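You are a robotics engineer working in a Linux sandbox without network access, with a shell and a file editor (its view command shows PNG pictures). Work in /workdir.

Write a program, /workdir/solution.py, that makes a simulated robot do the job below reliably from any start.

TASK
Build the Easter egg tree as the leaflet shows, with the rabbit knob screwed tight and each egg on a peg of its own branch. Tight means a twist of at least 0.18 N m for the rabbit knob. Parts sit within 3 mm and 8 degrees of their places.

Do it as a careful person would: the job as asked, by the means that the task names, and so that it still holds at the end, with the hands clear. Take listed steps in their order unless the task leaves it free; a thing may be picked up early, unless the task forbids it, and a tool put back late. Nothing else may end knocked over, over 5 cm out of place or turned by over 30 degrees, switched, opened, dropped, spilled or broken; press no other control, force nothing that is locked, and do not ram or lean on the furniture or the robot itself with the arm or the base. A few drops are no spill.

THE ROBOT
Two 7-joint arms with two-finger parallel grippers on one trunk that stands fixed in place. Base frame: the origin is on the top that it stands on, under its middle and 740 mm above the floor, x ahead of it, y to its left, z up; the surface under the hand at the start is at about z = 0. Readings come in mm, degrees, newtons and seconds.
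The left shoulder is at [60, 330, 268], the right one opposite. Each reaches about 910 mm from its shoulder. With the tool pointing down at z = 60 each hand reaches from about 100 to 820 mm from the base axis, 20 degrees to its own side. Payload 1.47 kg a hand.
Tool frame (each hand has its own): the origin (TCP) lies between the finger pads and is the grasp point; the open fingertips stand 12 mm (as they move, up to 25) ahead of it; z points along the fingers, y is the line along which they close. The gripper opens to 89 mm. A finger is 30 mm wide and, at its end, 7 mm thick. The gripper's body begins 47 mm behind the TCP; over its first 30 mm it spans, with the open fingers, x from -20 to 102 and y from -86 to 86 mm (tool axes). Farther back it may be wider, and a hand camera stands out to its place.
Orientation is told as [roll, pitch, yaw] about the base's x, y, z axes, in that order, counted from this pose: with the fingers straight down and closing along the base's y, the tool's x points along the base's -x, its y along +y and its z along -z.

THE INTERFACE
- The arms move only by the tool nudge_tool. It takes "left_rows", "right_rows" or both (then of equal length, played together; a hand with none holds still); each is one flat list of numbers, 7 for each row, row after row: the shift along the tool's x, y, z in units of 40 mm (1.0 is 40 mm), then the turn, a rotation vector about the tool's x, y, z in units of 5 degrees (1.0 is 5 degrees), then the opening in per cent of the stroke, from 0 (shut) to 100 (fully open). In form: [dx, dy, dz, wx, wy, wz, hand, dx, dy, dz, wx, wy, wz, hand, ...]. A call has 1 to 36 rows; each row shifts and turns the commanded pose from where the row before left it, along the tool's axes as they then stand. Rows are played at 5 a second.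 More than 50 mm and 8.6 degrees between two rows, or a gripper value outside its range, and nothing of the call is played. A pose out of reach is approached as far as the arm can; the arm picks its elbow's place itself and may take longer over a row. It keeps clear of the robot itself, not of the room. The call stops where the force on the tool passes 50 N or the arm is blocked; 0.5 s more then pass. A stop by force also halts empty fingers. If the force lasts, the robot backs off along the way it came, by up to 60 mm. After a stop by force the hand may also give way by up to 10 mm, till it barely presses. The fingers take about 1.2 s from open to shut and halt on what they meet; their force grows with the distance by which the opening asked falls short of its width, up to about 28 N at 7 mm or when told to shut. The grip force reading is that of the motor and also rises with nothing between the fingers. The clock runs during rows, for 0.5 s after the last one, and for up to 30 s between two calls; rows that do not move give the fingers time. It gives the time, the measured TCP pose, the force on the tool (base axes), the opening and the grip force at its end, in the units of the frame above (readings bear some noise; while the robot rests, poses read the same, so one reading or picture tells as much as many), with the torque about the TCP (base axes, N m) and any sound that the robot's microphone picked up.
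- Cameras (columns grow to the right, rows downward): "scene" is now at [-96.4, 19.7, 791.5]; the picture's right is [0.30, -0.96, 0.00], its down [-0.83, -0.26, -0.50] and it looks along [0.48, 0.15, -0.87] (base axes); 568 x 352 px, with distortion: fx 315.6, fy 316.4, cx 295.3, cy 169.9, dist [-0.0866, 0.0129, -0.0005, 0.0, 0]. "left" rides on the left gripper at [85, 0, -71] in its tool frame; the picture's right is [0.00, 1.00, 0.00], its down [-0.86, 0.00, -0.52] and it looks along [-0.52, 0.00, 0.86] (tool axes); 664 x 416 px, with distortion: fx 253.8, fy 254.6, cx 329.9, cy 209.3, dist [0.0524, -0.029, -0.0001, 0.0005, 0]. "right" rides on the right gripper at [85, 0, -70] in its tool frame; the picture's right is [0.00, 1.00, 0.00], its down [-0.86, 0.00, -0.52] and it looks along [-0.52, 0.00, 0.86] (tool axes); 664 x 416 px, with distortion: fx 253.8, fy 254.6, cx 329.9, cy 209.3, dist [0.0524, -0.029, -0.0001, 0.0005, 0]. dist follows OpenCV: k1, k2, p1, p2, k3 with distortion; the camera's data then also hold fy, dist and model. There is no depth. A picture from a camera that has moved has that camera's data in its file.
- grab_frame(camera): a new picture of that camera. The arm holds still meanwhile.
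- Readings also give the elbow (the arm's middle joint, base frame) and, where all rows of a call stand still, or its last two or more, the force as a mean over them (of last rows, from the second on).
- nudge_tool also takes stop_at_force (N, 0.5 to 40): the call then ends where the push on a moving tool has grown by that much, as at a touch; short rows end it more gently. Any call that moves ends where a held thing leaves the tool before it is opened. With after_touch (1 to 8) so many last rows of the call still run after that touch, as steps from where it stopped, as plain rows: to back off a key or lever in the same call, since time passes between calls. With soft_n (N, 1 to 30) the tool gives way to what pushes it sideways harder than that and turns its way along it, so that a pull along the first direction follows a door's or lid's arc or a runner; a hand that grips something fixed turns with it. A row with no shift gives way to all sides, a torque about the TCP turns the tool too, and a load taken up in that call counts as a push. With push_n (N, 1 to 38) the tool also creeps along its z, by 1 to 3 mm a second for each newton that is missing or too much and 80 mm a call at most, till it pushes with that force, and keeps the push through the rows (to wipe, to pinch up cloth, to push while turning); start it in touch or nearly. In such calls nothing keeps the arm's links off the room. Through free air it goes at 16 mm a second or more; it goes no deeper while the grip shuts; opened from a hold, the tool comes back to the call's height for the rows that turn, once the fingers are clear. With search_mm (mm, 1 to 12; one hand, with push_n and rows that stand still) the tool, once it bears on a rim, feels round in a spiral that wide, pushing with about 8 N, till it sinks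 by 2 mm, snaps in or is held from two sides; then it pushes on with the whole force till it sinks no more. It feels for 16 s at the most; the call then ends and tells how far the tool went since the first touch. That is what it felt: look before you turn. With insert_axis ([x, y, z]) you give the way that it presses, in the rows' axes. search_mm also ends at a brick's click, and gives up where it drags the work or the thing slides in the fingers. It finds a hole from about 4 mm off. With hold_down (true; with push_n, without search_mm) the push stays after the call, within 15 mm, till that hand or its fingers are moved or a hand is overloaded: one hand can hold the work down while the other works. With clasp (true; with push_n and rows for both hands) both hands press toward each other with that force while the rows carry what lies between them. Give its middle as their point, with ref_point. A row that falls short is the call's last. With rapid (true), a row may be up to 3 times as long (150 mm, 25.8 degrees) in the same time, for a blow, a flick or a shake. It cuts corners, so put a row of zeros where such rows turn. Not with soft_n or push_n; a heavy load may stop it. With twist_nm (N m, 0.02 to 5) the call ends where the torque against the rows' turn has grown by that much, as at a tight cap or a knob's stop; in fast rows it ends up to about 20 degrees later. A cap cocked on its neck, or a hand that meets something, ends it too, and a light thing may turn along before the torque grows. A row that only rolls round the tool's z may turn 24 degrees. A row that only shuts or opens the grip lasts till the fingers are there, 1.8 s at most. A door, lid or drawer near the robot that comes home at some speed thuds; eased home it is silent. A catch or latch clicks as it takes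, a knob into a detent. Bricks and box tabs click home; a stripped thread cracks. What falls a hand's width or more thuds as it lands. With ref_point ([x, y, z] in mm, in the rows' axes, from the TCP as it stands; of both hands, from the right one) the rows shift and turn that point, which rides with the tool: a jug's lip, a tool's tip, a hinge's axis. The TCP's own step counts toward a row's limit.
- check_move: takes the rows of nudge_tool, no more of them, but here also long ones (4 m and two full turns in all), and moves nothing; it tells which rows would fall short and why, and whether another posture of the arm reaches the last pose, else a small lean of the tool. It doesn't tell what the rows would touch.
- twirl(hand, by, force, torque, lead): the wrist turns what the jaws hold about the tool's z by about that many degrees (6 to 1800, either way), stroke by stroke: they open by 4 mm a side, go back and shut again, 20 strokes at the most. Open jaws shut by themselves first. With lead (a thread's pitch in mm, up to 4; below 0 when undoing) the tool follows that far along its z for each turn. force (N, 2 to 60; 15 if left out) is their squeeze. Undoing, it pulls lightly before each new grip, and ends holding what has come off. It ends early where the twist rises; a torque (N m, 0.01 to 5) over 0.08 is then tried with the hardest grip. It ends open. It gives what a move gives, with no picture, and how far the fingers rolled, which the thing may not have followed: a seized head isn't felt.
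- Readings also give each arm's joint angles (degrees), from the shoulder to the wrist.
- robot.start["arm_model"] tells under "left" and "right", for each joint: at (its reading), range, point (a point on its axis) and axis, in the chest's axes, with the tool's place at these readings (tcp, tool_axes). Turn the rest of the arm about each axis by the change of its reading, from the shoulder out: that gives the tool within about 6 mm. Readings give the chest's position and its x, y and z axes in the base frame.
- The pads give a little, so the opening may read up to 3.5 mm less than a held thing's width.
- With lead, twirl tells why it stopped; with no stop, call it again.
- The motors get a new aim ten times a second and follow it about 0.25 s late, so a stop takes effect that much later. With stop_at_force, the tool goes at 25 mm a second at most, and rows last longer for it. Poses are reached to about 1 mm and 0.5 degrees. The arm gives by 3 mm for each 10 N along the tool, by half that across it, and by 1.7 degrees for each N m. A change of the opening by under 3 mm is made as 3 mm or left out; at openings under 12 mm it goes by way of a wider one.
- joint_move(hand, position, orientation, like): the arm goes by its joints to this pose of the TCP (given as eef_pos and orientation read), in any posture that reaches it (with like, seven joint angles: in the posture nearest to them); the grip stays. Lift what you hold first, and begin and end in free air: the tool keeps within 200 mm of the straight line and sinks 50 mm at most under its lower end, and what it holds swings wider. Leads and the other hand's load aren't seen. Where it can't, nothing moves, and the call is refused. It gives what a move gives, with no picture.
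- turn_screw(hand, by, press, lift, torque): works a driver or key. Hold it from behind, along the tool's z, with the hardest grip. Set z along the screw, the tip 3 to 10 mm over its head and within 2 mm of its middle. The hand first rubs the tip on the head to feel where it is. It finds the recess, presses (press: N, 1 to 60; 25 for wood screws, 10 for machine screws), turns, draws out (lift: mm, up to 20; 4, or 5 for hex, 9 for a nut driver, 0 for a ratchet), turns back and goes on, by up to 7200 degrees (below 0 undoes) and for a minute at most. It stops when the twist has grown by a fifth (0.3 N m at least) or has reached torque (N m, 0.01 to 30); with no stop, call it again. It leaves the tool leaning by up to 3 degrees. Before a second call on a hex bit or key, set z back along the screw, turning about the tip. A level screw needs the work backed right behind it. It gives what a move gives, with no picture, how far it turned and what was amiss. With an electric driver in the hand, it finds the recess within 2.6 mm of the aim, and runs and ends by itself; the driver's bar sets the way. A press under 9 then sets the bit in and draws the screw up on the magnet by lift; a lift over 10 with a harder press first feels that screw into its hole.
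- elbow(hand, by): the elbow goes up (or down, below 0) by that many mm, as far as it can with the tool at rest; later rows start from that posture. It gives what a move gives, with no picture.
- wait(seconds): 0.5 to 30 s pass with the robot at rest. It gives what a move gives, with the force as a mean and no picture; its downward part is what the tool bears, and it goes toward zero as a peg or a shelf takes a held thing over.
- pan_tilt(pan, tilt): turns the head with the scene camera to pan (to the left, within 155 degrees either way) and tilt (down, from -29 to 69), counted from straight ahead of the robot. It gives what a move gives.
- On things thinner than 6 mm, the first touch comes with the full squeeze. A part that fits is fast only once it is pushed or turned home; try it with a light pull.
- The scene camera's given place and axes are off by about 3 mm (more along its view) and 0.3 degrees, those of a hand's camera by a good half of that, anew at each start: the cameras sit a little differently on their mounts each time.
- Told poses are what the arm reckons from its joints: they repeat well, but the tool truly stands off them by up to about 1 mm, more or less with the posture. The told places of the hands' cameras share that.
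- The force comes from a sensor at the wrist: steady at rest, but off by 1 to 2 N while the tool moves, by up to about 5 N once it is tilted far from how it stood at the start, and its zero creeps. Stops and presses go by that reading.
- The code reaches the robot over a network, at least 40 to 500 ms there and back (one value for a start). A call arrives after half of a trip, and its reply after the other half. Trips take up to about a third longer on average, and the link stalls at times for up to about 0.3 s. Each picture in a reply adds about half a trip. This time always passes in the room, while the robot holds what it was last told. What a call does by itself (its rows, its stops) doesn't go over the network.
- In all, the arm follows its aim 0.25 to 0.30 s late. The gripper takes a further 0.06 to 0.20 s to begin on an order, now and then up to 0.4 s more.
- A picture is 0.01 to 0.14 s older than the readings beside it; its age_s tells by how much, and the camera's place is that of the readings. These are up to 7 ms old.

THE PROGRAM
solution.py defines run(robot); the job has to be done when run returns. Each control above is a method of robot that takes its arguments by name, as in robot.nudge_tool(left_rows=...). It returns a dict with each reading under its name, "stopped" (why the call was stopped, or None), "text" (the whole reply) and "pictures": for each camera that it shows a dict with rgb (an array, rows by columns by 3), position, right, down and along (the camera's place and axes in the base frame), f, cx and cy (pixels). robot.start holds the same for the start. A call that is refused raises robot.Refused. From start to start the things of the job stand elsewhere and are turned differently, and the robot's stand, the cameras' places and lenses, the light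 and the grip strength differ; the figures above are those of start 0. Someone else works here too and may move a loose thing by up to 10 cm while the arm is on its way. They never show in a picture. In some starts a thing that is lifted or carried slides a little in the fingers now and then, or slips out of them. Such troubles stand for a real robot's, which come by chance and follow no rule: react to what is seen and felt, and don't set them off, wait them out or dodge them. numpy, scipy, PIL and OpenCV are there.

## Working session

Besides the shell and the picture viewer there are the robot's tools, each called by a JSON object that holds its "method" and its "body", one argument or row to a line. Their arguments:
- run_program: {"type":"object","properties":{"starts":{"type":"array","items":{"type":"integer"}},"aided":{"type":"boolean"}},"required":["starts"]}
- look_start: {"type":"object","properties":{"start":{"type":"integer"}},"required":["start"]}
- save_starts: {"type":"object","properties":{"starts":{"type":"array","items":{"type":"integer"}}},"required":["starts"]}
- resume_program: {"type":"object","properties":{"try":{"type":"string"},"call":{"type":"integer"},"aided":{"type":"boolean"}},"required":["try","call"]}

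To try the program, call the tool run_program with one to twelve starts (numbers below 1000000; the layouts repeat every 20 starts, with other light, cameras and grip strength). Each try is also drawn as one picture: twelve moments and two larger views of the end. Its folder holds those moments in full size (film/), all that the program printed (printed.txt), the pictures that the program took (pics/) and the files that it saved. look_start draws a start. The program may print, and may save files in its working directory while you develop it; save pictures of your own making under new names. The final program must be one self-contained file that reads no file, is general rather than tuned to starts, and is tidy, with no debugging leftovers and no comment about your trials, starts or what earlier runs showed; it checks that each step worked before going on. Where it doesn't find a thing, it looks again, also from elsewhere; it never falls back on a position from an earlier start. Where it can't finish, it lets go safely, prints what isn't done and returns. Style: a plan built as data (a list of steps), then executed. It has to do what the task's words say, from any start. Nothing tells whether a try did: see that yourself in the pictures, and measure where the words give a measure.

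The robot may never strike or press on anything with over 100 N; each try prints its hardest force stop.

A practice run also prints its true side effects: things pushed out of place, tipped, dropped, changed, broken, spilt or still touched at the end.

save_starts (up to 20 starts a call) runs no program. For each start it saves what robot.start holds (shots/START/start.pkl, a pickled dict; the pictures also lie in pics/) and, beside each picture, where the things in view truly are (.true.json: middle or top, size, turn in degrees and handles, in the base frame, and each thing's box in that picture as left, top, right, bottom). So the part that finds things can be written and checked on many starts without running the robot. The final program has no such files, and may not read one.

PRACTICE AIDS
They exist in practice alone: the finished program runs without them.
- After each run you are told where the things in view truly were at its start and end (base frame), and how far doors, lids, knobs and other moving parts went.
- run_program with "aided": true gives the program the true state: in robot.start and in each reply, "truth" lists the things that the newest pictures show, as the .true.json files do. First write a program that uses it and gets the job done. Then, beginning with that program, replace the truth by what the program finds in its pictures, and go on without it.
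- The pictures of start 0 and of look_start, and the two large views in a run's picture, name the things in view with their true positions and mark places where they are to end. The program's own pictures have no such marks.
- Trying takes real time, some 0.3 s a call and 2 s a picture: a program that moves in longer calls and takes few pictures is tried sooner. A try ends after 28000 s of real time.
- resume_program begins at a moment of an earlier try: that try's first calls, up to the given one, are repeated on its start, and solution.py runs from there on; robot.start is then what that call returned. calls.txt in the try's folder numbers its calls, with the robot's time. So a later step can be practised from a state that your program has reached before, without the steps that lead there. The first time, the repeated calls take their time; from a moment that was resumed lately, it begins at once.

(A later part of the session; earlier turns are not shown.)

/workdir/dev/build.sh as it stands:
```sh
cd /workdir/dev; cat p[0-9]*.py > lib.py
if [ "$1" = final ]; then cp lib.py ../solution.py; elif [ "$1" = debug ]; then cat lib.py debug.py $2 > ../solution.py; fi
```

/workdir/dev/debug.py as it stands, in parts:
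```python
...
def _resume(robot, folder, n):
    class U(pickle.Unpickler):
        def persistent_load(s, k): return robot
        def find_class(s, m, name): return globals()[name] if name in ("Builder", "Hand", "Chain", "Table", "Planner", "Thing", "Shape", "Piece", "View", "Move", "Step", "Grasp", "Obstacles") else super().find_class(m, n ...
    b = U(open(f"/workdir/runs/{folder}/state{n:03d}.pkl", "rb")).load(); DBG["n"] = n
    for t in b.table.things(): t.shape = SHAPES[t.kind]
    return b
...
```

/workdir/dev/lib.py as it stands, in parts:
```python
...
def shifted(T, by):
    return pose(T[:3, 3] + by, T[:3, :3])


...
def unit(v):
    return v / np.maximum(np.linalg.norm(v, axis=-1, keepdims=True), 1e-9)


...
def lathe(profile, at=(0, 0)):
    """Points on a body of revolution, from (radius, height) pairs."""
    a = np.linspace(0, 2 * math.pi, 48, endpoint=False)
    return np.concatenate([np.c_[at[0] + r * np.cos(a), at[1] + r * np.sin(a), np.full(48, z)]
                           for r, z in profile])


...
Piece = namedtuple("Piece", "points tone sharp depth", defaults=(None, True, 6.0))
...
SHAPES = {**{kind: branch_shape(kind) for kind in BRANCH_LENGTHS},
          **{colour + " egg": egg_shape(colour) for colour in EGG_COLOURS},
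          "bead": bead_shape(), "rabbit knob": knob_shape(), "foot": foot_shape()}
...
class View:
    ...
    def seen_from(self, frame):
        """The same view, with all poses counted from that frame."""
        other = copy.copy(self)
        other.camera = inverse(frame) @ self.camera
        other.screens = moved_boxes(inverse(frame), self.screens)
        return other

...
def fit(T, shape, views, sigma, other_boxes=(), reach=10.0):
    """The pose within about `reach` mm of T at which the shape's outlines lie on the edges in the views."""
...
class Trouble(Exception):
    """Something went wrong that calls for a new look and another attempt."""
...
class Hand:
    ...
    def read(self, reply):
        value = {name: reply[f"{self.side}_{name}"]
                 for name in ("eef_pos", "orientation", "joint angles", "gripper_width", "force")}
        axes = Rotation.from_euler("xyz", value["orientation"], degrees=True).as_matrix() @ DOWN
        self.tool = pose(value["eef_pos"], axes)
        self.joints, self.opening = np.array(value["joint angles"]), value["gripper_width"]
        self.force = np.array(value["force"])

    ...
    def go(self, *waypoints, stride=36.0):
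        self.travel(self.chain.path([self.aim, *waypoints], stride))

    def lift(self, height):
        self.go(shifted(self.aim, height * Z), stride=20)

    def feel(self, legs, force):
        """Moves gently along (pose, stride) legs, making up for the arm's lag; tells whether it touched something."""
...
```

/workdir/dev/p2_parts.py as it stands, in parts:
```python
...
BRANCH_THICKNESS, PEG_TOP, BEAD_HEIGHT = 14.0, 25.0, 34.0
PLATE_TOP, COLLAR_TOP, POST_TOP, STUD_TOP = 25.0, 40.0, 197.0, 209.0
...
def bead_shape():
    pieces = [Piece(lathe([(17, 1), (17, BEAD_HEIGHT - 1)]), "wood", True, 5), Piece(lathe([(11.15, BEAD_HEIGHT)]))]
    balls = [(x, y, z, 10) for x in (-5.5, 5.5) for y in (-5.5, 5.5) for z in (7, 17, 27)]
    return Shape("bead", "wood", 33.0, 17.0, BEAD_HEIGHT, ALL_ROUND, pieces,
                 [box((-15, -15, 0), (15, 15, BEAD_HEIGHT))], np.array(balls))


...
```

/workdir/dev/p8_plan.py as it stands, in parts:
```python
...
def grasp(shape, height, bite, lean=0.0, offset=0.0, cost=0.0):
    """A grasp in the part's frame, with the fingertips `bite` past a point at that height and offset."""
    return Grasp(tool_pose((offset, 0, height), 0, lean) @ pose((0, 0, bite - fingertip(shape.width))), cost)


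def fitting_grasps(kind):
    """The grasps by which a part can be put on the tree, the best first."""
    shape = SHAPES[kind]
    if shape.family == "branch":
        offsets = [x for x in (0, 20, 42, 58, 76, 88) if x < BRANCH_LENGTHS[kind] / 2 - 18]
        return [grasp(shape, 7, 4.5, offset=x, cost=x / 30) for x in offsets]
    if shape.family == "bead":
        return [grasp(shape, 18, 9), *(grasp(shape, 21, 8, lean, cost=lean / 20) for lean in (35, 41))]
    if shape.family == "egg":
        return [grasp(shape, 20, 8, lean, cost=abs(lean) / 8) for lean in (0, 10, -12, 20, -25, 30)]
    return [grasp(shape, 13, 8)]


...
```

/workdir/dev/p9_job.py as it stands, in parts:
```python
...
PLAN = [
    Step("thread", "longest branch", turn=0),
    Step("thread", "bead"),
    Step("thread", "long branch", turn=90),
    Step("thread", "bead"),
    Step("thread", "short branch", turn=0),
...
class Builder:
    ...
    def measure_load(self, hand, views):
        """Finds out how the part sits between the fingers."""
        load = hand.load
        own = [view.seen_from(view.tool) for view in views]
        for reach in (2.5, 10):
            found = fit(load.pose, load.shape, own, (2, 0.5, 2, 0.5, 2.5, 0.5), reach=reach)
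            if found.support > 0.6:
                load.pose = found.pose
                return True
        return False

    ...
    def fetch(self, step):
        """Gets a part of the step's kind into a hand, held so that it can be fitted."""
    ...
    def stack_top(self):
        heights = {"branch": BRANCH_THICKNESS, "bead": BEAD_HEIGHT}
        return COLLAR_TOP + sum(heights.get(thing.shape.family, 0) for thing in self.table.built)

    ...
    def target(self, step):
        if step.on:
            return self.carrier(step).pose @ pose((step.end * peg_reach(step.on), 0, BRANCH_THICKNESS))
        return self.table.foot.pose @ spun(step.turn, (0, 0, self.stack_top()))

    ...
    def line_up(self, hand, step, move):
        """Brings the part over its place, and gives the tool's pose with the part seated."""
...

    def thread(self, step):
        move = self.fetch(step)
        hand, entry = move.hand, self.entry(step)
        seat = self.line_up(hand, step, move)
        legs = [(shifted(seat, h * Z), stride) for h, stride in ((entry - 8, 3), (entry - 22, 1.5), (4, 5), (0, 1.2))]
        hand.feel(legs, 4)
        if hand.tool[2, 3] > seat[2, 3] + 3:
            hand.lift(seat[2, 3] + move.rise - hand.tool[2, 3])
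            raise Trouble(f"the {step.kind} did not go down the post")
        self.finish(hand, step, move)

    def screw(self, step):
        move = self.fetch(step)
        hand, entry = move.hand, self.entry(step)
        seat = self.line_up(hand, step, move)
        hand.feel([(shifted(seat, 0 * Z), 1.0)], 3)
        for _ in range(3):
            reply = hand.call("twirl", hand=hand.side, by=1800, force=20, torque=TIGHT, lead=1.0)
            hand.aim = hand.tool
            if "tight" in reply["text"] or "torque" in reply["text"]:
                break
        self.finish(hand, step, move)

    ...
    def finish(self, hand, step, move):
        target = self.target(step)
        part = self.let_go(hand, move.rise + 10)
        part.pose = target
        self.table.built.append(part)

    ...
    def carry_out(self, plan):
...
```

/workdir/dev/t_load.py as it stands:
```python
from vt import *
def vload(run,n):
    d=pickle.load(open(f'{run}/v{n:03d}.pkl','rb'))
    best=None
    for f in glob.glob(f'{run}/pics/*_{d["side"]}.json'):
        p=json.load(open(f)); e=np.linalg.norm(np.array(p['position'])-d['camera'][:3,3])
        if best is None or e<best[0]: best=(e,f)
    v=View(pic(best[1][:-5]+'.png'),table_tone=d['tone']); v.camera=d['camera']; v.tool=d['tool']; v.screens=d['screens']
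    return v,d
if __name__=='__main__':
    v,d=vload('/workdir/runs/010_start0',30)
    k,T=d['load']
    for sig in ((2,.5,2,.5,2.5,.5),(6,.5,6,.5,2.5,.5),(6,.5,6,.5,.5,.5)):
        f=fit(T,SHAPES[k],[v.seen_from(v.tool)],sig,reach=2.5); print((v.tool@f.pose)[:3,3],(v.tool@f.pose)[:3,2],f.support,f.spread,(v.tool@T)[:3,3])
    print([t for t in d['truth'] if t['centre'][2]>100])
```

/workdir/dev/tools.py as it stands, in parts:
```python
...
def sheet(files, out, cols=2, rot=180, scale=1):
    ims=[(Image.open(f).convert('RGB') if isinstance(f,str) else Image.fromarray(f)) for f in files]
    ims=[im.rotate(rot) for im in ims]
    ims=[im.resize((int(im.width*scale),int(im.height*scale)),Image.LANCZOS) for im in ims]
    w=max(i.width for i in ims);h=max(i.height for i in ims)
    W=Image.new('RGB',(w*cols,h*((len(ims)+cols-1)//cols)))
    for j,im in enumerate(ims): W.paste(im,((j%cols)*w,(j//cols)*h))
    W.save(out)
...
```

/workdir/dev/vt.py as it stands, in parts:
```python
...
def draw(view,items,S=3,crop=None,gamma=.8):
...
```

```bash
cd /workdir/runs/012_start0; grep -vE "lag|EXP" log.txt | sed -n '4,60p' | cut -c1-260; grep -E "TRUTH|load|refine" log.txt | cut -c1-300
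```

```text
  STATE 0 built 0
  #1 t=5 joint l n=0  p=[137.2, 619.6, 389.9] o=[0.2, -0.1, -104.8] F=[0.4, 0.4, 0.4] M=[-0.06, 0.06, 0.0] w=88.8 q=[-72, -33, -2, 120, -1, 93, 1] 
  #2 t=9 joint r n=0  p=[136.8, -619.8, 389.5] o=[-0.1, 0.1, 104.7] F=[-0.2, -0.2, 0.2] M=[0.04, -0.02, 0.01] w=88.8 q=[-73, -33, -2, 120, -1, 93, 1] 
  #3 t=10 pan_t r n=0 {'pan': 0, 'tilt': 62} p=[137.3, -619.8, 390.0] o=[0.0, 0.1, 104.8] F=[0.0, -0.1, 0.2] M=[0.0, 0.01, 0.01] w=88.8 q=[-72, -33, -2, 120, -1, 93, 1] 
  #4 picture scene
   seen pink egg 401.0 -136.4; pink egg 502.6 -200.8; blue egg 294.5 -263.7; yellow egg 318.7 -158.6; yellow egg 481.9 -68.7; purple egg 244.5 -133.5; purple egg 467.6 -306.0; rabbit knob 224.9 110.2 lying; bead 199.8 218.7; bead 344.2 0.9; bead 241.5 -37.2
  #5 t=13 joint l n=0  p=[389.9, 329.9, 389.7] o=[-0.1, 0.1, -179.8] F=[-0.1, 0.0, 0.1] M=[-0.01, -0.02, 0.0] w=88.8 q=[0, -27, 0, 116, 0, 91, 0] 
  #6 picture left
   seen pink egg 401.0 -136.4; blue egg 294.5 -263.7; blue egg 134.5 -43.5; yellow egg 481.9 -68.7; yellow egg 318.7 -158.6; purple egg 244.5 -133.5; longest branch 382.5 414.0; long branch 350.2 650.2; shortest branch 393.8 539.0; short branch 283.7 345.1; ra
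PICK longest branch [382.54 414.02   7.  ] left c=6.1 off=76 lean=-0 roll=-7>-59 J3=0 place [405.11  66.02  67.25]
  #7 t=15 joint l n=0  p=[457.9, 423.3, 359.8] o=[0.1, 0.0, -173.5] F=[0.1, -0.2, 0.1] M=[0.04, 0.01, 0.0] w=88.8 q=[-13, -13, 0, 109, 0, 84, -7] 
  #8 t=18 nudge l n=11  p=[457.4, 422.5, 96.5] o=[0.0, 0.1, -173.6] F=[-0.1, -0.1, 0.0] M=[0.01, -0.02, 0.0] w=88.8 q=[-12, 1, -1, 140, 0, 39, -7] 
  #9 picture left
   seen longest branch 382.1 414.3; shortest branch 393.4 539.2; short branch 283.2 345.7
  #10 t=21 nudge l n=4  p=[457.4, 422.3, 75.9] o=[0.0, 0.1, -173.6] F=[-0.2, 0.1, 0.2] M=[-0.02, -0.04, 0.0] w=42.8 q=[-12, 4, -1, 141, 0, 35, -7] 
  #11 t=24 nudge l n=11 {'stop_at_force': 5} p=[457.4, 423.3, 27.4] o=[0.0, 0.1, -173.6] F=[-0.3, 0.2, 0.2] M=[-0.03, -0.05, 0.0] w=42.8 q=[-12, 11, -1, 142, 0, 27, -7] 
  #12 t=25 nudge l n=2  p=[457.3, 423.3, 27.4] o=[0.0, 0.1, -173.6] F=[-0.5, 0.2, 0.2] M=[-0.04, -0.08, 0.0] w=0.0 q=[-12, 11, -1, 142, 0, 27, -7] 
  #13 t=27 nudge l n=2  p=[457.3, 423.3, 27.4] o=[0.0, 0.1, -173.6] F=[-0.4, -0.1, 0.0] M=[0.01, -0.06, 0.0] w=42.8 q=[-12, 11, -1, 142, 0, 27, -7] 
  #14 t=28 nudge l n=3  p=[456.8, 423.0, 97.4] o=[0.0, 0.2, -173.6] F=[-0.1, 0.3, 0.1] M=[-0.04, -0.02, -0.01] w=42.8 q=[-12, 0, -1, 140, 0, 39, -7] 
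Trouble: the fingers did not close on the longest branch
PICK longest branch [382.13 414.33   7.  ] left c=6.1 off=76 lean=-0 roll=-7>-59 J3=0 place [405.11  66.02  67.25]
  #15 t=31 nudge l n=11  p=[456.3, 422.4, 360.5] o=[0.0, 0.1, -173.6] F=[-0.2, -0.1, 0.0] M=[0.02, -0.04, 0.0] w=42.8 q=[-11, -14, -2, 110, 0, 84, -6] 
  #16 t=32 joint l n=0  p=[457.2, 422.4, 360.2] o=[0.0, 0.1, -173.6] F=[-0.3, -0.1, 0.3] M=[0.02, -0.05, 0.0] w=42.8 q=[-11, -14, -1, 109, 0, 84, -6] 
  #17 t=35 nudge l n=11  p=[457.1, 423.6, 96.6] o=[0.0, 0.1, -173.6] F=[0.0, 0.1, -0.1] M=[-0.02, -0.01, -0.01] w=88.8 q=[-11, 1, -2, 140, 0, 39, -7] 
  #18 picture left
   seen shortest branch 393.2 539.5; short branch 282.9 345.8
Trouble: the longest branch is not where it was seen
  #19 t=39 nudge l n=11  p=[456.5, 424.1, 359.6] o=[0.0, 0.1, -173.6] F=[0.1, 0.0, -0.1] M=[0.0, 0.01, -0.01] w=88.8 q=[-11, -14, -2, 110, 0, 84, -6] 
  #20 t=41 joint l n=0  p=[137.5, 619.8, 389.7] o=[0.1, 0.0, -104.8] F=[-0.2, -0.1, 0.0] M=[0.01, -0.04, 0.01] w=88.8 q=[-72, -33, -2, 120, -1, 93, 1] 
  #21 t=42 pan_t r n=0 {'pan': 0, 'tilt': 62} p=[137.2, -619.7, 390.0] o=[0.0, 0.1, 104.8] F=[-0.2, -0.2, 0.2] M=[0.01, -0.02, 0.01] w=88.8 q=[-72, -33, -2, 120, -1, 93, 1] 
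  #22 picture scene
   seen pink egg 401.0 -136.4; pink egg 502.6 -200.8; blue egg 294.5 -263.7; yellow egg 318.7 -158.6; yellow egg 481.9 -68.7; purple egg 244.5 -133.5; purple egg 467.6 -306.0; rabbit knob 224.9 110.2 lying; bead 201.0 216.9; bead 344.2 0.9; bead 241.5 -37.2; b
  #23 t=44 joint l n=0  p=[390.2, 329.6, 390.0] o=[0.1, -0.2, 179.8] F=[-0.4, 0.1, 0.2] M=[-0.01, -0.06, 0.0] w=88.8 q=[0, -27, 0, 116, 0, 91, 0] 
  #24 picture left
   seen pink egg 401.0 -136.4; blue egg 294.5 -263.7; blue egg 134.0 -38.9; yellow egg 481.9 -68.7; yellow egg 318.7 -158.6; purple egg 244.5 -133.5; long branch 350.5 650.5; longest branch 338.1 466.4; shortest branch 393.2 539.5; short branch 283.8 345.2; ra
PICK longest branch [338.12 466.4    7.  ] left c=6.1 off=76 lean=-0 roll=-15>-59 J3=0 place [405.11  66.02  67.25]
  #25 t=47 joint l n=0  p=[413.5, 476.5, 360.4] o=[0.0, 0.0, -173.0] F=[-0.1, 0.0, 0.0] M=[0.01, -0.03, 0.0] w=88.8 q=[-21, -18, -1, 114, 0, 84, -15] 
  #26 t=49 nudge l n=11  p=[413.0, 475.1, 96.1] o=[0.1, 0.0, -173.1] F=[-0.3, -0.2, 0.4] M=[0.02, -0.05, 0.0] w=88.8 q=[-20, -4, -2, 146, 0, 38, -15] 
  #27 picture left
   seen longest branch 337.1 466.8; shortest branch 393.0 539.6; long branch 350.1 650.9
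  #28 t=51 nudge l n=4  p=[412.2, 475.1, 76.0] o=[0.0, 0.1, -173.1] F=[0.0, -0.2, 0.4] M=[0.03, -0.01, 0.0] w=42.8 q=[-20, -1, -2, 147, 0, 34, -16] 
  #29 t=54 nudge l n=11 {'stop_at_force': 5} p=[413.4, 476.3, 26.6] o=[0.0, 0.1, -173.1] F=[-0.4, 0.1, -0.1] M=[-0.02, -0.06, 0.0] w=42.8 q=[-20, 8, -2, 147, 1, 25, -16] 
  #30 t=56 nudge l n=2  p=[413.5, 476.3, 26.8] o=[0.0, 0.1, -173.1] F=[-0.1, -0.1, 0.2] M=[0.0, -0.03, 0.01] w=28.0 q=[-20, 8, -2, 147, 1, 25, -16] 
  #31 t=57 nudge l n=5  p=[413.3, 476.4, 96.9] o=[0.0, 0.1, -173.1] F=[-0.2, 0.3, -1.0] M=[-0.03, -0.08, 0.0] w=28.0 q=[-20, -4, -2, 146, 0, 38, -16] 
  #32 t=62 nudge l n=20  p=[405.3, 65.2, 258.3] o=[-0.1, 0.1, 84.0] F=[0.2, 0.2, -0.5] M=[-0.07, 0.03, -0.01] w=28.0 q=[15, -8, 22, 120, 3, 67, -61] 
  #33 picture left
   load True [-74.89  -0.05  26.76 179.93   0.18   0.06] support 0.89 n=167 moved [ 2.11  0.05 -0.09 -0.07 -0.28 -0.12]
   refine foot [414.51 141.65   0.     0.     0.    83.78] was [413.25 141.59   0.     0.     0.    83.85] support 1.00 n=100 raw [414.54 141.7   -0.05  -0.01  -0.02  83.78]
  #34 t=64 nudge l n=6  p=[406.8, 66.8, 240.2] o=[-0.1, 0.1, 84.1] F=[-0.1, -0.1, -0.7] M=[-0.03, -0.02, 0.0] w=28.0 q=[15, -8, 22, 123, 3, 64, -61] 
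  #35 t=71 nudge l n=36 {'stop_at_force': 4} p=[406.6, 67.4, 110.8] o=[0.0, -0.2, 83.7] F=[-0.1, -1.0, -0.1] M=[-0.08, -0.04, -0.01] w=28.0 q=[15, 4, 22, 134, -2, 43, -57] 
  #36 t=74 nudge l n=12 {'stop_at_force': 4} p=[406.7, 67.6, 67.0] o=[0.0, -0.2, 83.6] F=[-0.7, -1.0, -0.3] M=[-0.07, -0.01, 0.03] w=28.0 q=[16, 10, 21, 136, -6, 36, -54] 
  #37 t=76 nudge l n=2  p=[406.8, 67.6, 67.0] o=[0.0, -0.2, 83.7] F=[0.0, 0.2, 0.2] M=[-0.03, -0.01, 0.0] w=43.1 q=[16, 10, 21, 136, -6, 36, -54] 
  #38 t=79 nudge l n=12  p=[406.0, 67.4, 269.0] o=[0.0, -0.2, 83.7] F=[-0.1, -0.1, 0.2] M=[0.01, -0.02, 0.0] w=43.1 q=[15, -9, 21, 119, 3, 69, -62] 
Done: longest branch
  STATE 38 built 1
PICK bead [241.48 -37.23  17.  ] left c=4.6 off=11 lean=41 roll=122>126 J3=39 place [412.86 152.32  87.42]
  #39 t=81 nudge l n=6  p=[405.8, 67.5, 360.9] o=[0.0, -0.2, 83.7] F=[-0.2, -0.1, 0.0] M=[0.02, -0.03, 0.0] w=43.1 q=[15, -9, 20, 104, 3, 84, -62] 
   load True [-74.89  -0.05  26.76 179.93   0.18   0.06] support 0.89 n=167 moved [ 2.11  0.05 -0.09 -0.07 -0.28 -0.12]
   refine foot [414.51 141.65   0.     0.     0.    83.78] was [413.25 141.59   0.     0.     0.    83.85] support 1.00 n=100 raw [414.54 141.7   -0.05  -0.01  -0.02  83.78]
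   load True [ 17.35  -0.33  29.96 179.57  42.31  -0.45] support 0.75 n=93 moved [ 3.86  0.3  -0.69 -0.2  -1.31  0.  ]
   refine foot [414.2  141.67   0.     0.     0.    83.76] was [414.51 141.65   0.     0.     0.    83.78] support 0.92 n=156 raw [413.9  142.02  -0.23   0.1   -0.09  83.76]
  TRUTH [('egg tree foot', [415.0, 142.0, 105.0], -96.0, 0), ('wooden bead', [345.0, 2.0, 17.0], 91.0, 0), ('wooden bead', [414.0, 144.0, 249.0], 122.0, 0), ('wooden bead', [202.0, 217.0, 17.0], 77.0, 0)]
   load True [ 17.76  -0.36  29.62 179.47  42.69  -0.45] support 0.73 n=79 moved [ 0.53  0.03 -0.02 -0.1  -0.37 -0.  ]
   refine foot [413.48 141.36   0.     0.     0.    83.73] was [414.2  141.67   0.     0.     0.    83.76] support 0.89 n=148 raw [413.2  141.7   -0.36   0.09  -0.09  83.73]
  TRUTH [('egg tree foot', [415.0, 142.0, 105.0], -96.0, 0), ('wooden bead', [345.0, 2.0, 17.0], 91.0, 0), ('wooden bead', [413.0, 142.0, 248.0], 122.0, 1), ('wooden bead', [202.0, 217.0, 17.0], 77.0, 0)]
   load True [ 18.4   -0.36  29.91 179.68  45.09  -0.48] support 0.74 n=78 moved [ 0.27  0.   -0.66  0.22 -2.4  -0.  ]
   refine foot [411.45 139.62   0.     0.     0.    83.54] was [413.48 141.36   0.     0.     0.    83.73] support 0.88 n=147 raw [411.12 139.73  -0.35   0.1   -0.02  83.54]
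  TRUTH [('egg tree foot', [412.0, 140.0, 105.0], -96.0, 0), ('wooden bead', [345.0, 2.0, 17.0], 91.0, 0), ('wooden bead', [413.0, 142.0, 248.0], 122.0, 1), ('wooden bead', [202.0, 217.0, 17.0], 77.0, 0)]
```

```bash
cd /workdir/dev; cat > t_load2.py <<'EOF'
from t_load import *
def shape(c,ct,r=17):
    return SHAPES['bead']._replace(pieces=[Piece(lathe([(r-c,0),(r,c),(r,34-ct)]),'wood',True,5)])
ims=[]
for run,n in [('010',30)]+[('012',int(f[-7:-4])) for f in sorted(glob.glob('/workdir/runs/012_start0/v*.pkl'))[-3:]]:
    v,d=vload(f'/workdir/runs/{run}_start0',n); k,T=d['load']
    print(run,n,[t['centre'] for t in d['truth'] if t['centre'][2]>100],'prior',(v.tool@T)[:3,3])
    for c,ct in ((1,1),(.5,1),(.8,.8)):
      for sig in ((3,.5,3,.5,2.5,.5),(3,.5,3,.5,.5,.5)):
        f=fit(T,shape(c,ct),[v.seen_from(v.tool)],sig,reach=2.5); print('  ',c,ct,sig[4],(v.tool@f.pose)[:3,3],np.degrees((v.tool@f.pose)[:2,2]),round(f.support,2))
    f=fit(T,shape(1,1),[v.seen_from(v.tool)],sig,reach=2.5)
    ims.append(draw(v,[(v.tool@f.pose,shape(1,1).pieces,[])],5,120))
sheet(ims,'/workdir/pics/z.png',2)
EOF
python3 t_load2.py; grep -B3 "picture left" ../runs/012_start0/log.txt | grep nudge | tail -3 | cut -c1-100;  grep -A3 "load True" ../runs/012_start0/log.txt | grep nudge | cut -c1-100
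```

```text
010 30 [[415.0, 142.0, 105.0], [414.0, 143.0, 248.0]] prior [413.34 140.88 231.23]
   1 1 2.5 [412.89 142.86 230.82] [-0.02 -0.37] 0.9
   1 1 0.5 [412.89 142.86 230.99] [-0.17  0.21] 0.9
   0.5 1 2.5 [413.03 142.41 230.91] [-0.09 -0.12] 0.87
   0.5 1 0.5 [413.02 142.39 231.01] [-0.17  0.23] 0.89
   0.8 0.8 2.5 [413.12 142.12 230.72] [-0.12 -0.11] 0.92
   0.8 0.8 0.5 [413.11 142.15 230.82] [-0.2   0.23] 0.93
012 48 [[415.0, 142.0, 105.0], [414.0, 144.0, 249.0]] prior [413.16 142.05 232.44]
   1 1 2.5 [412.74 144.04 232.06] [ 0.13 -0.82] 0.95
   1 1 0.5 [412.74 144.04 232.18] [ 0.09 -0.37] 0.93
   0.5 1 2.5 [412.88 143.56 232.24] [ 0.11 -0.18] 0.94
   0.5 1 0.5 [412.89 143.56 232.2 ] [ 0.13 -0.31] 0.92
   0.8 0.8 2.5 [412.93 143.32 231.99] [ 0.16 -0.38] 0.98
   0.8 0.8 0.5 [412.91 143.3  232.  ] [ 0.15 -0.32] 0.98
012 84 [[415.0, 142.0, 105.0], [413.0, 142.0, 248.0]] prior [411.1  143.16 231.2 ]
   1 1 2.5 [411.53 141.59 231.44] [-0.06 -0.07] 0.95
   1 1 0.5 [411.54 141.6  231.35] [-0.01 -0.4 ] 0.93
   0.5 1 2.5 [411.68 141.03 231.56] [-0.16  0.33] 0.89
   0.5 1 0.5 [411.67 141.16 231.37] [-0.01 -0.39] 0.9
   0.8 0.8 2.5 [411.75 140.81 231.32] [-0.1   0.14] 0.92
   0.8 0.8 0.5 [411.75 140.87 231.18] [-0.01 -0.39] 0.92
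012 119 [[412.0, 140.0, 105.0], [413.0, 142.0, 248.0]] prior [411.46 143.32 230.67]
   1 1 2.5 [411.97 141.31 231.04] [0.19 0.87] 0.9
   1 1 0.5 [412.02 141.34 230.79] [ 0.33 -0.11] 0.92
   0.5 1 2.5 [412.11 140.81 231.19] [0.08 1.33] 0.86
   0.5 1 0.5 [412.14 140.91 230.81] [ 0.34 -0.11] 0.89
   0.8 0.8 2.5 [412.18 140.51 231.05] [0.05 1.52] 0.89
   0.8 0.8 0.5 [412.22 140.59 230.62] [ 0.34 -0.1 ] 0.87
  #47 t=100 nudge l n=14  p=[412.5, 152.8, 264.9] o=[0.0, -40.6, -81.4] F=[0.1, -0.2, -0.4] M=[0.0, 
  #83 t=165 nudge l n=2  p=[411.4, 150.9, 264.3] o=[0.0, -41.8, -81.4] F=[-0.4, -0.1, -0.5] M=[-0.02
  #118 t=236 nudge l n=2  p=[412.0, 151.2, 264.1] o=[-0.5, -42.4, -80.9] F=[-0.2, -0.1, -0.3] M=[-0.
  #34 t=64 nudge l n=6  p=[406.8, 66.8, 240.2] o=[-0.1, 0.1, 84.1] F=[-0.1, -0.1, -0.7] M=[-0.03, -0
  #49 t=102 nudge l n=6  p=[413.0, 149.7, 248.0] o=[-0.3, -41.9, -81.2] F=[-0.4, -0.1, 0.1] M=[0.04,
  #85 t=167 nudge l n=9  p=[411.4, 150.4, 234.9] o=[0.0, -41.8, -81.4] F=[-0.5, 0.0, -0.1] M=[0.01, 
```

View /workdir/pics/z.png

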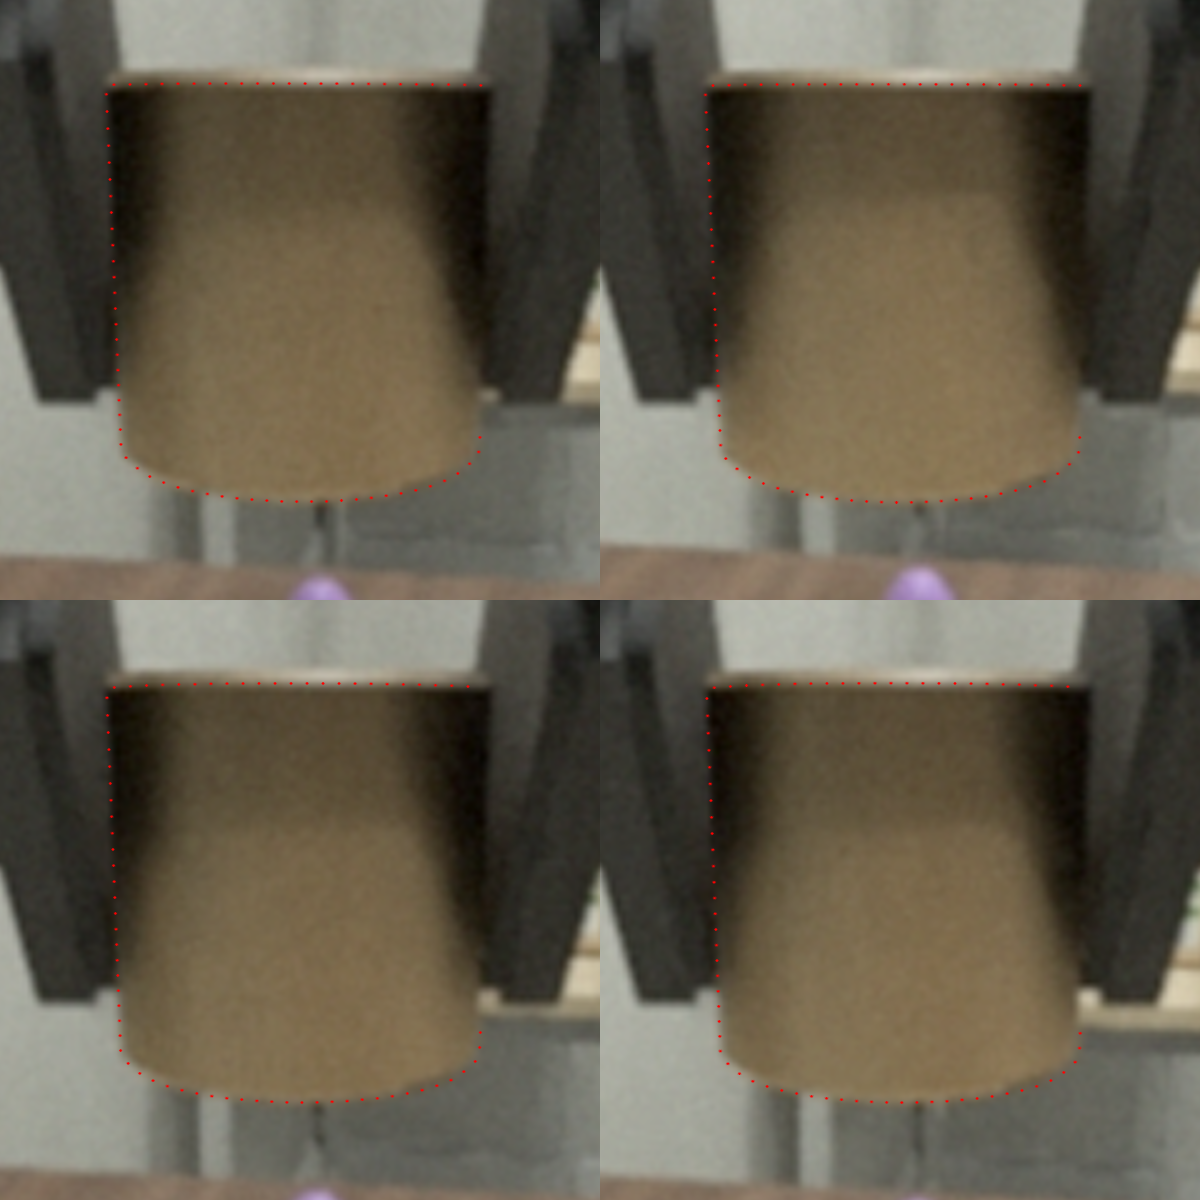

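```bash
cd /workdir/dev; python3 - <<'EOF'
s=open('p2_parts.py').read()
s=s.replace('''    pieces = [Piece(lathe([(17, 1), (17, BEAD_HEIGHT - 1)]), "wood", True, 5), Piece(lathe([(11.15, BEAD_HEIGHT)]))]''','''    pieces = [Piece(lathe([(16.1, 0), (17, 0.9), (17, BEAD_HEIGHT - 0.9)]), "wood", True, 5),
              Piece(lathe([(11.15, BEAD_HEIGHT)]))]''')
open('p2_parts.py','w').write(s)
s=open('p8_plan.py').read()
s=s.replace('''        return [grasp(shape, 18, 9), *(grasp(shape, 21, 8, lean, cost=lean / 20) for lean in (35, 41))]''','''        return [grasp(shape, 18, 9), grasp(shape, 21, 8, 41, cost=2)]''')
open('p8_plan.py','w').write(s)
s=open('p9_job.py').read()
a=s.index('    def thread(self, step):'); b=s.index('    def screw(')
s=s[:a]+'''    def slide_down(self, hand, seat, legs, force):
        """Lowers the part by (height, stride) legs, stepping aside where it catches; gives the height reached."""
        for _ in range(6):
            free, height = hand.force, hand.tool[2, 3] - seat[2, 3]
            caught = hand.feel([(shifted(seat, h * Z), stride) for h, stride in legs if h < height or h == legs[-1][0]], force)
            height = hand.tool[2, 3] - seat[2, 3]
            if not caught or height < 2.5:
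                break
            push = (hand.force - free) * (1, 1, 0)
            aside = (hand.tool[:3, 3] - seat[:3, 3]) * (1, 1, 0) + unit(push) * min(1.2, np.linalg.norm(push))
            seat = shifted(seat, aside)
            hand.go(shifted(hand.aim, 3 * Z), shifted(seat, (height + 4) * Z), stride=3)
        return height

    def thread(self, step):
        move = self.fetch(step)
        hand, shoulder = move.hand, POST_TOP - self.stack_top()
        seat = self.line_up(hand, step, move)
        lever = np.linalg.norm((seat[:3, 3] - self.target(step)[:3, 3])[:2])
        legs = [(shoulder + 3, 3), (max(shoulder - 9, 4), 1.3), (4, 5), (0, 1.2)]
        if self.slide_down(hand, seat, legs, np.clip(300 / lever, 4, 7)) > 2.5:
            hand.lift(seat[2, 3] + move.rise - hand.tool[2, 3])
            raise Trouble(f"the {step.kind} did not go down the post")
        self.finish(hand, step, move)

'''+s[b:]
s=s.replace("(2, 0.5, 2, 0.5, 2.5, 0.5), reach","(3, 0.5, 3, 0.5, 1.5, 0.5), reach")
open('p9_job.py','w').write(s)
EOF
cat > r.py <<'EOF'
def _run(robot):
    _resume(robot, FROM[0], FROM[1]).carry_out(PLAN)
EOF
cat > res.sh <<'EOF'
cd /workdir/dev; (echo "FROM = ('$1', $2)"; cat r.py $3) > _r.py; sh build.sh debug _r.py
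EOF
sh build.sh debug
```

```text
(no output)
```

{"method": "run_program", "body": {
  "starts": [0],
  "aided": true
}}

```text
start 0: the program ran to its end; ended at 371 s after 153 calls; force stops 0; side effects: none; picture: runs/013_start0/film.png
truly, at the start (base frame, mm): egg tree foot middle [415.0, 142.0, 105.0], turned -96.0 degrees; longest branch middle [383.0, 414.0, 13.0], turned 7.0 degrees; wooden bead middle [345.0, 2.0, 17.0], turned 91.0 degrees; pink peg egg middle [402.0, -136.0, 25.0], turned -86.0 degrees; pink peg egg middle [503.0, -200.0, 25.0], turned -98.0 degrees; long branch middle [350.0, 651.0, 13.0], turned -160.0 degrees; wooden bead middle [243.0, -37.0, 17.0], turned 82.0 degrees; blue peg egg middle [295.0, -263.0, 25.0], turned 132.0 degrees; blue peg egg middle [137.0, -42.0, 25.0], turned -175.0 degrees; short branch middle [284.0, 345.0, 13.0], turned -4.0 degrees; wooden bead middle [202.0, 217.0, 17.0], turned 77.0 degrees; yellow peg egg middle [319.0, -158.0, 25.0], turned 175.0 degrees; yellow peg egg middle [482.0, -69.0, 25.0], turned 48.0 degrees; shortest branch middle [394.0, 540.0, 13.0], turned 177.0 degrees; purple peg egg middle [246.0, -133.0, 25.0], turned -177.0 degrees; purple peg egg middle [469.0, -305.0, 25.0], turned 152.0 degrees
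truly, at the end (base frame, mm): egg tree foot middle [415.0, 142.0, 105.0], turned -96.0 degrees; longest branch middle [414.0, 142.0, 53.0], turned -96.0 degrees; wooden bead middle [414.0, 142.0, 119.0], turned 85.0 degrees; pink peg egg middle [402.0, -136.0, 25.0], turned -86.0 degrees; pink peg egg middle [503.0, -200.0, 25.0], turned -98.0 degrees; long branch middle [414.0, 142.0, 101.0], turned 174.0 degrees; wooden bead middle [414.0, 142.0, 71.0], turned 122.0 degrees; blue peg egg middle [295.0, -263.0, 25.0], turned 132.0 degrees; blue peg egg middle [137.0, -42.0, 25.0], turned -175.0 degrees; short branch middle [415.0, 142.0, 148.0], turned -96.0 degrees; wooden bead middle [415.0, 142.0, 167.0], turned -17.0 degrees; yellow peg egg middle [319.0, -158.0, 25.0], turned 175.0 degrees; yellow peg egg middle [482.0, -69.0, 25.0], turned 48.0 degrees; shortest branch middle [414.0, 142.0, 196.0], turned 174.0 degrees; purple peg egg middle [246.0, -133.0, 25.0], turned -177.0 degrees; purple peg egg middle [469.0, -305.0, 25.0], turned 152.0 degrees
Done: longest branch
Done: bead
Done: long branch
Done: bead
Done: short branch
Done: bead
Done: shortest branch
Trouble: the rabbit knob is not where it was seen
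Trouble: the rabbit knob lies otherwise than it seemed
Trouble: the rabbit knob is not where it was seen
Trouble: the rabbit knob lies otherwise than it seemed
Trouble: the rabbit knob is not where it was seen
Trouble: the rabbit knob is not where it was seen
Not done: rabbit knob
```

```bash
cd /workdir/runs/013_start0; grep -E "PICK|load|refine|stopped|Done|Trouble|STATE" log.txt | cut -c1-220; sed -n '/Done: shortest/,$p' log.txt | grep -E "picture|seen|PICK|Trouble" | cut -c1-200
```

```text
  STATE 0 built 0
PICK longest branch [382.07 413.43   7.  ] left c=6.1 off=76 lean=-0 roll=-7>-59 J3=0 place [405.11  66.02  67.25]
   load True [-74.02  -0.22  27.31 179.94   0.26   0.2 ] support 0.89 n=175 moved [ 1.89  0.22 -0.01 -0.06 -0.26  0.04]
   refine foot [414.38 141.59   0.     0.     0.    83.79] was [413.25 141.59   0.     0.     0.    83.85] support 1.00 n=101 raw [414.41 141.62   0.06  -0.01  -0.01  83.79]
Done: longest branch
  STATE 18 built 1
PICK bead [241.47 -37.2   17.  ] left c=4.6 off=11 lean=41 roll=122>126 J3=39 place [412.73 152.26  87.42]
   load True [ 16.13  -0.02  32.42 179.54  42.66  -0.46] support 0.79 n=76 moved [ 1.36  0.01 -1.17 -0.24 -1.76  0.  ]
   refine foot [414.1  141.85   0.     0.     0.    83.84] was [414.38 141.59   0.     0.     0.    83.79] support 0.92 n=150 raw [413.69 142.15  -0.37   0.13  -0.08  83.84]
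Done: bead
  STATE 33 built 2
PICK long branch [349.88 650.67   7.  ] left c=6.0 off=76 lean=-0 roll=-24>18 J3=0 place [489.66 133.7  115.25]
   load True [-74.28  -0.21  27.19 179.96   0.3    0.18] support 0.96 n=147 moved [ 1.37  0.21 -0.36  0.06 -0.2  -0.01]
   refine foot [413.95 142.1    0.     0.     0.    83.74] was [414.1  141.85   0.     0.     0.    83.84] support 1.00 n=98 raw [413.99 142.15  -0.48  -0.01  -0.02  83.74]
  #45 t=112 nudge l n=36 {'stop_at_force': np.float64(4.030799403435376)} p=[488.6, 133.7, 219.0] o=[0.0, -0.6, 173.8] F=[0.4, 0.4, 1.1] M=[-0.07, -0.02, 0.0] w=28.0 q=[4, 1, 21, 117, 0, 62, 19] stopped in row 14 (left h
  #47 t=115 nudge l n=31 {'stop_at_force': np.float64(4.030799403435376)} p=[489.6, 133.8, 218.6] o=[0.0, -0.7, 174.1] F=[-1.3, 0.4, -0.6] M=[0.02, -0.11, -0.04] w=28.0 q=[4, 2, 21, 116, 0, 62, 19] stopped in row 6 (left
Done: long branch
  STATE 51 built 3
PICK bead [344.21   0.89  17.  ] right c=4.4 off=11 lean=41 roll=130>120 J3=0 place [403.21 143.28 135.42]
   load True [ 15.21   0.03  33.48 179.85  42.76   0.05] support 0.81 n=75 moved [-0.17 -0.03 -1.13 -0.11 -1.66 -0.  ]
   refine foot [414.14 142.16   0.     0.     0.    83.7 ] was [413.95 142.1    0.     0.     0.    83.74] support 0.95 n=153 raw [413.89 141.67  -0.51   0.06   0.15  83.7 ]
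Done: bead
  STATE 66 built 4
PICK short branch [282.96 344.66   7.  ] left c=7.2 off=42 lean=-0 roll=-7>-63 J3=0 place [409.53 100.41 163.25]
   load True [ -40.55   -0.09   27.85 -179.83   -0.04    0.06] support 0.84 n=166 moved [ 1.63  0.09 -0.05  0.07  0.04 -0.24]
   refine foot [413.97 141.41   0.     0.     0.    83.75] was [414.14 142.16   0.     0.     0.    83.7 ] support 1.00 n=91 raw [413.97 141.48  -0.02   0.    -0.02  83.75]
Done: short branch
  STATE 81 built 5
PICK bead [199.6 218.6  17. ] right c=4.2 off=11 lean=41 roll=-60>-134 J3=-0 place [415.61 130.74 183.42]
   load True [ 14.83   0.16  31.96 179.97  40.29  -0.18] support 0.89 n=92 moved [ 1.53 -0.17 -0.36  0.01  0.61  0.  ]
   refine foot [413.07 142.35   0.     0.     0.    84.  ] was [413.97 141.41   0.     0.     0.    83.75] support 0.82 n=89 raw [413.23 141.95  -0.04  -0.06   0.11  84.  ]
Done: bead
  STATE 96 built 6
PICK shortest branch [392.33 539.67   7.  ] left c=4.1 off=0 lean=-0 roll=-36>22 J3=-0 place [413.07 142.35 211.25]
   load True [  1.19   0.05  27.38 179.94  -0.12   0.27] support 0.89 n=213 moved [ 1.1  -0.04 -0.28 -0.06  0.22  0.03]
   refine foot [414.27 142.3    0.     0.     0.    83.51] was [413.07 142.35   0.     0.     0.    84.  ] support 0.93 n=69 raw [414.21 142.3   -0.28   0.02   0.    83.51]
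Done: shortest branch
  STATE 111 built 7
PICK rabbit knob [224.93 110.23  16.  ] right c=8.2 off=12 lean=35 roll=28>4 J3=41 place [208.2  101.92  35.63]
   load False [  10.29    0.     36.68 -179.75   35.3     0.35] support 0.47 n=17 moved [0. 0. 0. 0. 0. 0.]
  #124 t=303 nudge r n=8 {'stop_at_force': 2.5} p=[207.7, 102.5, 36.9] o=[0.1, -35.4, -105.3] F=[0.1, -0.3, 1.0] M=[0.05, 0.0, 0.0] w=31.1 q=[42, 49, 40, 90, -26, 88, 15] stopped in row 8 (right hand): the force on the t
PICK rabbit knob [205.  90.  14.] right c=1.8 off=0 lean=-0 roll=-26>-60 J3=0 place [414.27 142.3  227.52]
Trouble: the rabbit knob is not where it was seen
PICK rabbit knob [204.54  91.86  16.  ] right c=8.5 off=-20 lean=-65 roll=135>66 J3=0 place [218.79  76.21  27.1 ]
Trouble: the rabbit knob lies otherwise than it seemed
PICK rabbit knob [212.38  94.44  16.  ] right c=1.1 off=19 lean=90 roll=141>50 J3=-0 place [205.    90.    34.52]
Trouble: the rabbit knob is not where it was seen
PICK rabbit knob [212.38  94.44  16.  ] right c=1.1 off=19 lean=90 roll=141>50 J3=-0 place [205.    90.    34.52]
Trouble: the rabbit knob lies otherwise than it seemed
PICK rabbit knob [205.65  89.29  16.  ] right c=6.4 off=-18 lean=-55 roll=-149>66 J3=40 place [217.47  77.53  30.35]
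Trouble: the rabbit knob is not where it was seen
PICK rabbit knob [205.65  89.29  16.  ] right c=6.4 off=-18 lean=-55 roll=-149>66 J3=40 place [217.47  77.53  30.35]
Trouble: the rabbit knob is not where it was seen
PICK rabbit knob [224.93 110.23  16.  ] right c=8.2 off=12 lean=35 roll=28>4 J3=41 place [208.2  101.92  35.63]
  #116 picture right
   seen rabbit knob 226.1 111.0 lying
  #122 picture right
PICK rabbit knob [205.  90.  14.] right c=1.8 off=0 lean=-0 roll=-26>-60 J3=0 place [414.27 142.3  227.52]
  #130 picture right
   seen blue egg 135.1 -44.6; rabbit knob 361.8 67.2 lying
Trouble: the rabbit knob is not where it was seen
  #134 picture scene
   seen pink egg 401.0 -136.4; pink egg 502.6 -200.8; blue egg 135.1 -44.6; blue egg 294.5 -263.7; yellow egg 318.7 -158.6; yellow egg 481.9 -68.7; purple egg 244.2 -138.1; purple egg 467.6 -306.0; ra
PICK rabbit knob [204.54  91.86  16.  ] right c=8.5 off=-20 lean=-65 roll=135>66 J3=0 place [218.79  76.21  27.1 ]
  #137 picture right
   seen rabbit knob 212.4 94.4 lying
Trouble: the rabbit knob lies otherwise than it seemed
PICK rabbit knob [212.38  94.44  16.  ] right c=1.1 off=19 lean=90 roll=141>50 J3=-0 place [205.    90.    34.52]
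  #141 picture right
   seen 
Trouble: the rabbit knob is not where it was seen
PICK rabbit knob [212.38  94.44  16.  ] right c=1.1 off=19 lean=90 roll=141>50 J3=-0 place [205.    90.    34.52]
  #145 picture right
   seen rabbit knob 205.6 89.3 lying
Trouble: the rabbit knob lies otherwise than it seemed
PICK rabbit knob [205.65  89.29  16.  ] right c=6.4 off=-18 lean=-55 roll=-149>66 J3=40 place [217.47  77.53  30.35]
  #149 picture right
   seen 
Trouble: the rabbit knob is not where it was seen
PICK rabbit knob [205.65  89.29  16.  ] right c=6.4 off=-18 lean=-55 roll=-149>66 J3=40 place [217.47  77.53  30.35]
  #153 picture right
   seen 
Trouble: the rabbit knob is not where it was seen
```

```bash
cd /workdir/dev; cat > t_show.py <<'EOF'
from t_load import *
run='/workdir/runs/'+sys.argv[1]; ims=[]
for n in map(int,sys.argv[2:]):
    v,d=vload(run,n)
    items=[(T,[p for p in SHAPES[k].pieces if p.sharp],[]) for k,T,l in d['things'] if k=='rabbit knob']
    im=draw(v,items,1)
    im=np.ascontiguousarray(im[::-1,::-1]) if d['side']!='scene' else im
    cv2.putText(im,str(n),(5,20),0,.7,(255,255,0),2); ims.append(im)
sheet(ims,'/workdir/pics/z.png',2,0)
EOF
python3 t_show.py 013_start0 116 122 130 137 141 145; sed -n '/#116/,/#130/p' ../runs/013_start0/log.txt | grep -v lag | cut -c1-200
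```

```text
  #116 picture right
   seen rabbit knob 226.1 111.0 lying
  #117 t=288 nudge r n=4  p=[229.8, 90.7, 65.9] o=[-0.4, 55.3, -82.4] F=[-0.2, -0.1, 0.7] M=[-0.1, -0.03, 0.0] w=47.6 q=[42, 9, 16, 148, 123, 38, -158] 
  #118 t=290 nudge r n=9 {'stop_at_force': 5} p=[229.4, 89.4, 28.8] o=[0.5, 54.7, -81.6] F=[-0.2, -0.1, 0.6] M=[-0.08, 0.0, 0.0] w=47.6 q=[42, 17, 14, 146, 128, 40, -166] 
  #119 t=292 nudge r n=2  p=[229.4, 89.4, 28.8] o=[0.5, 54.7, -81.6] F=[-0.1, 0.0, 0.7] M=[-0.11, -0.02, 0.0] w=31.6 q=[42, 17, 14, 146, 128, 40, -166] 
  #120 t=293 nudge r n=4  p=[228.9, 89.5, 85.7] o=[0.5, 54.7, -81.6] F=[-0.3, -0.1, 0.4] M=[-0.07, -0.02, -0.02] w=31.6 q=[42, 5, 16, 149, 121, 36, -153] 
  #121 t=299 nudge r n=24  p=[208.9, 102.1, 95.2] o=[-0.2, -34.6, -105.1] F=[-0.2, -0.1, -0.1] M=[0.01, -0.01, 0.02] w=31.1 q=[40, 44, 43, 90, -23, 94, 14] 
  #122 picture right
   load False [  10.29    0.     36.68 -179.75   35.3     0.35] support 0.47 n=17 moved [0. 0. 0. 0. 0. 0.]
  #123 t=300 nudge r n=5  p=[209.5, 103.5, 49.6] o=[0.0, -34.9, -105.2] F=[-0.3, 0.1, 0.1] M=[-0.01, -0.04, 0.04] w=31.1 q=[41, 48, 41, 90, -26, 89, 15] 
  #124 t=303 nudge r n=8 {'stop_at_force': 2.5} p=[207.7, 102.5, 36.9] o=[0.1, -35.4, -105.3] F=[0.1, -0.3, 1.0] M=[0.05, 0.0, 0.0] w=31.1 q=[42, 49, 40, 90, -26, 88, 15] stopped in row 8 (right hand)
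  #125 t=304 nudge r n=2  p=[207.7, 102.5, 36.9] o=[0.1, -35.4, -105.3] F=[-0.1, -0.1, 0.4] M=[0.04, -0.03, 0.02] w=46.8 q=[42, 49, 40, 90, -26, 88, 15] 
  #126 t=306 nudge r n=5  p=[207.4, 101.6, 111.2] o=[0.1, -35.4, -105.2] F=[-0.3, 0.1, 0.2] M=[-0.02, -0.03, 0.03] w=46.8 q=[40, 42, 42, 88, -22, 96, 14] 
PICK rabbit knob [205.  90.  14.] right c=1.8 off=0 lean=-0 roll=-26>-60 J3=0 place [414.27 142.3  227.52]
  #127 t=308 nudge r n=10  p=[207.3, 101.4, 360.0] o=[-0.2, 0.2, -105.2] F=[-0.4, -0.1, 0.2] M=[0.01, -0.05, 0.0] w=46.8 q=[19, -7, 49, 100, 5, 84, -8] 
  #128 t=310 joint r n=0  p=[205.5, 89.8, 359.5] o=[0.1, 0.1, -134.9] F=[-0.1, 0.2, 0.1] M=[-0.01, -0.01, 0.0] w=46.8 q=[68, -6, 3, 102, 0, 84, 26] 
  #129 t=313 nudge r n=10  p=[203.7, 90.4, 122.0] o=[-0.1, 0.0, -135.0] F=[-0.1, 0.0, 0.6] M=[0.01, -0.01, 0.0] w=88.5 q=[66, 4, 6, 131, 0, 45, 26] 
  #130 picture right
```

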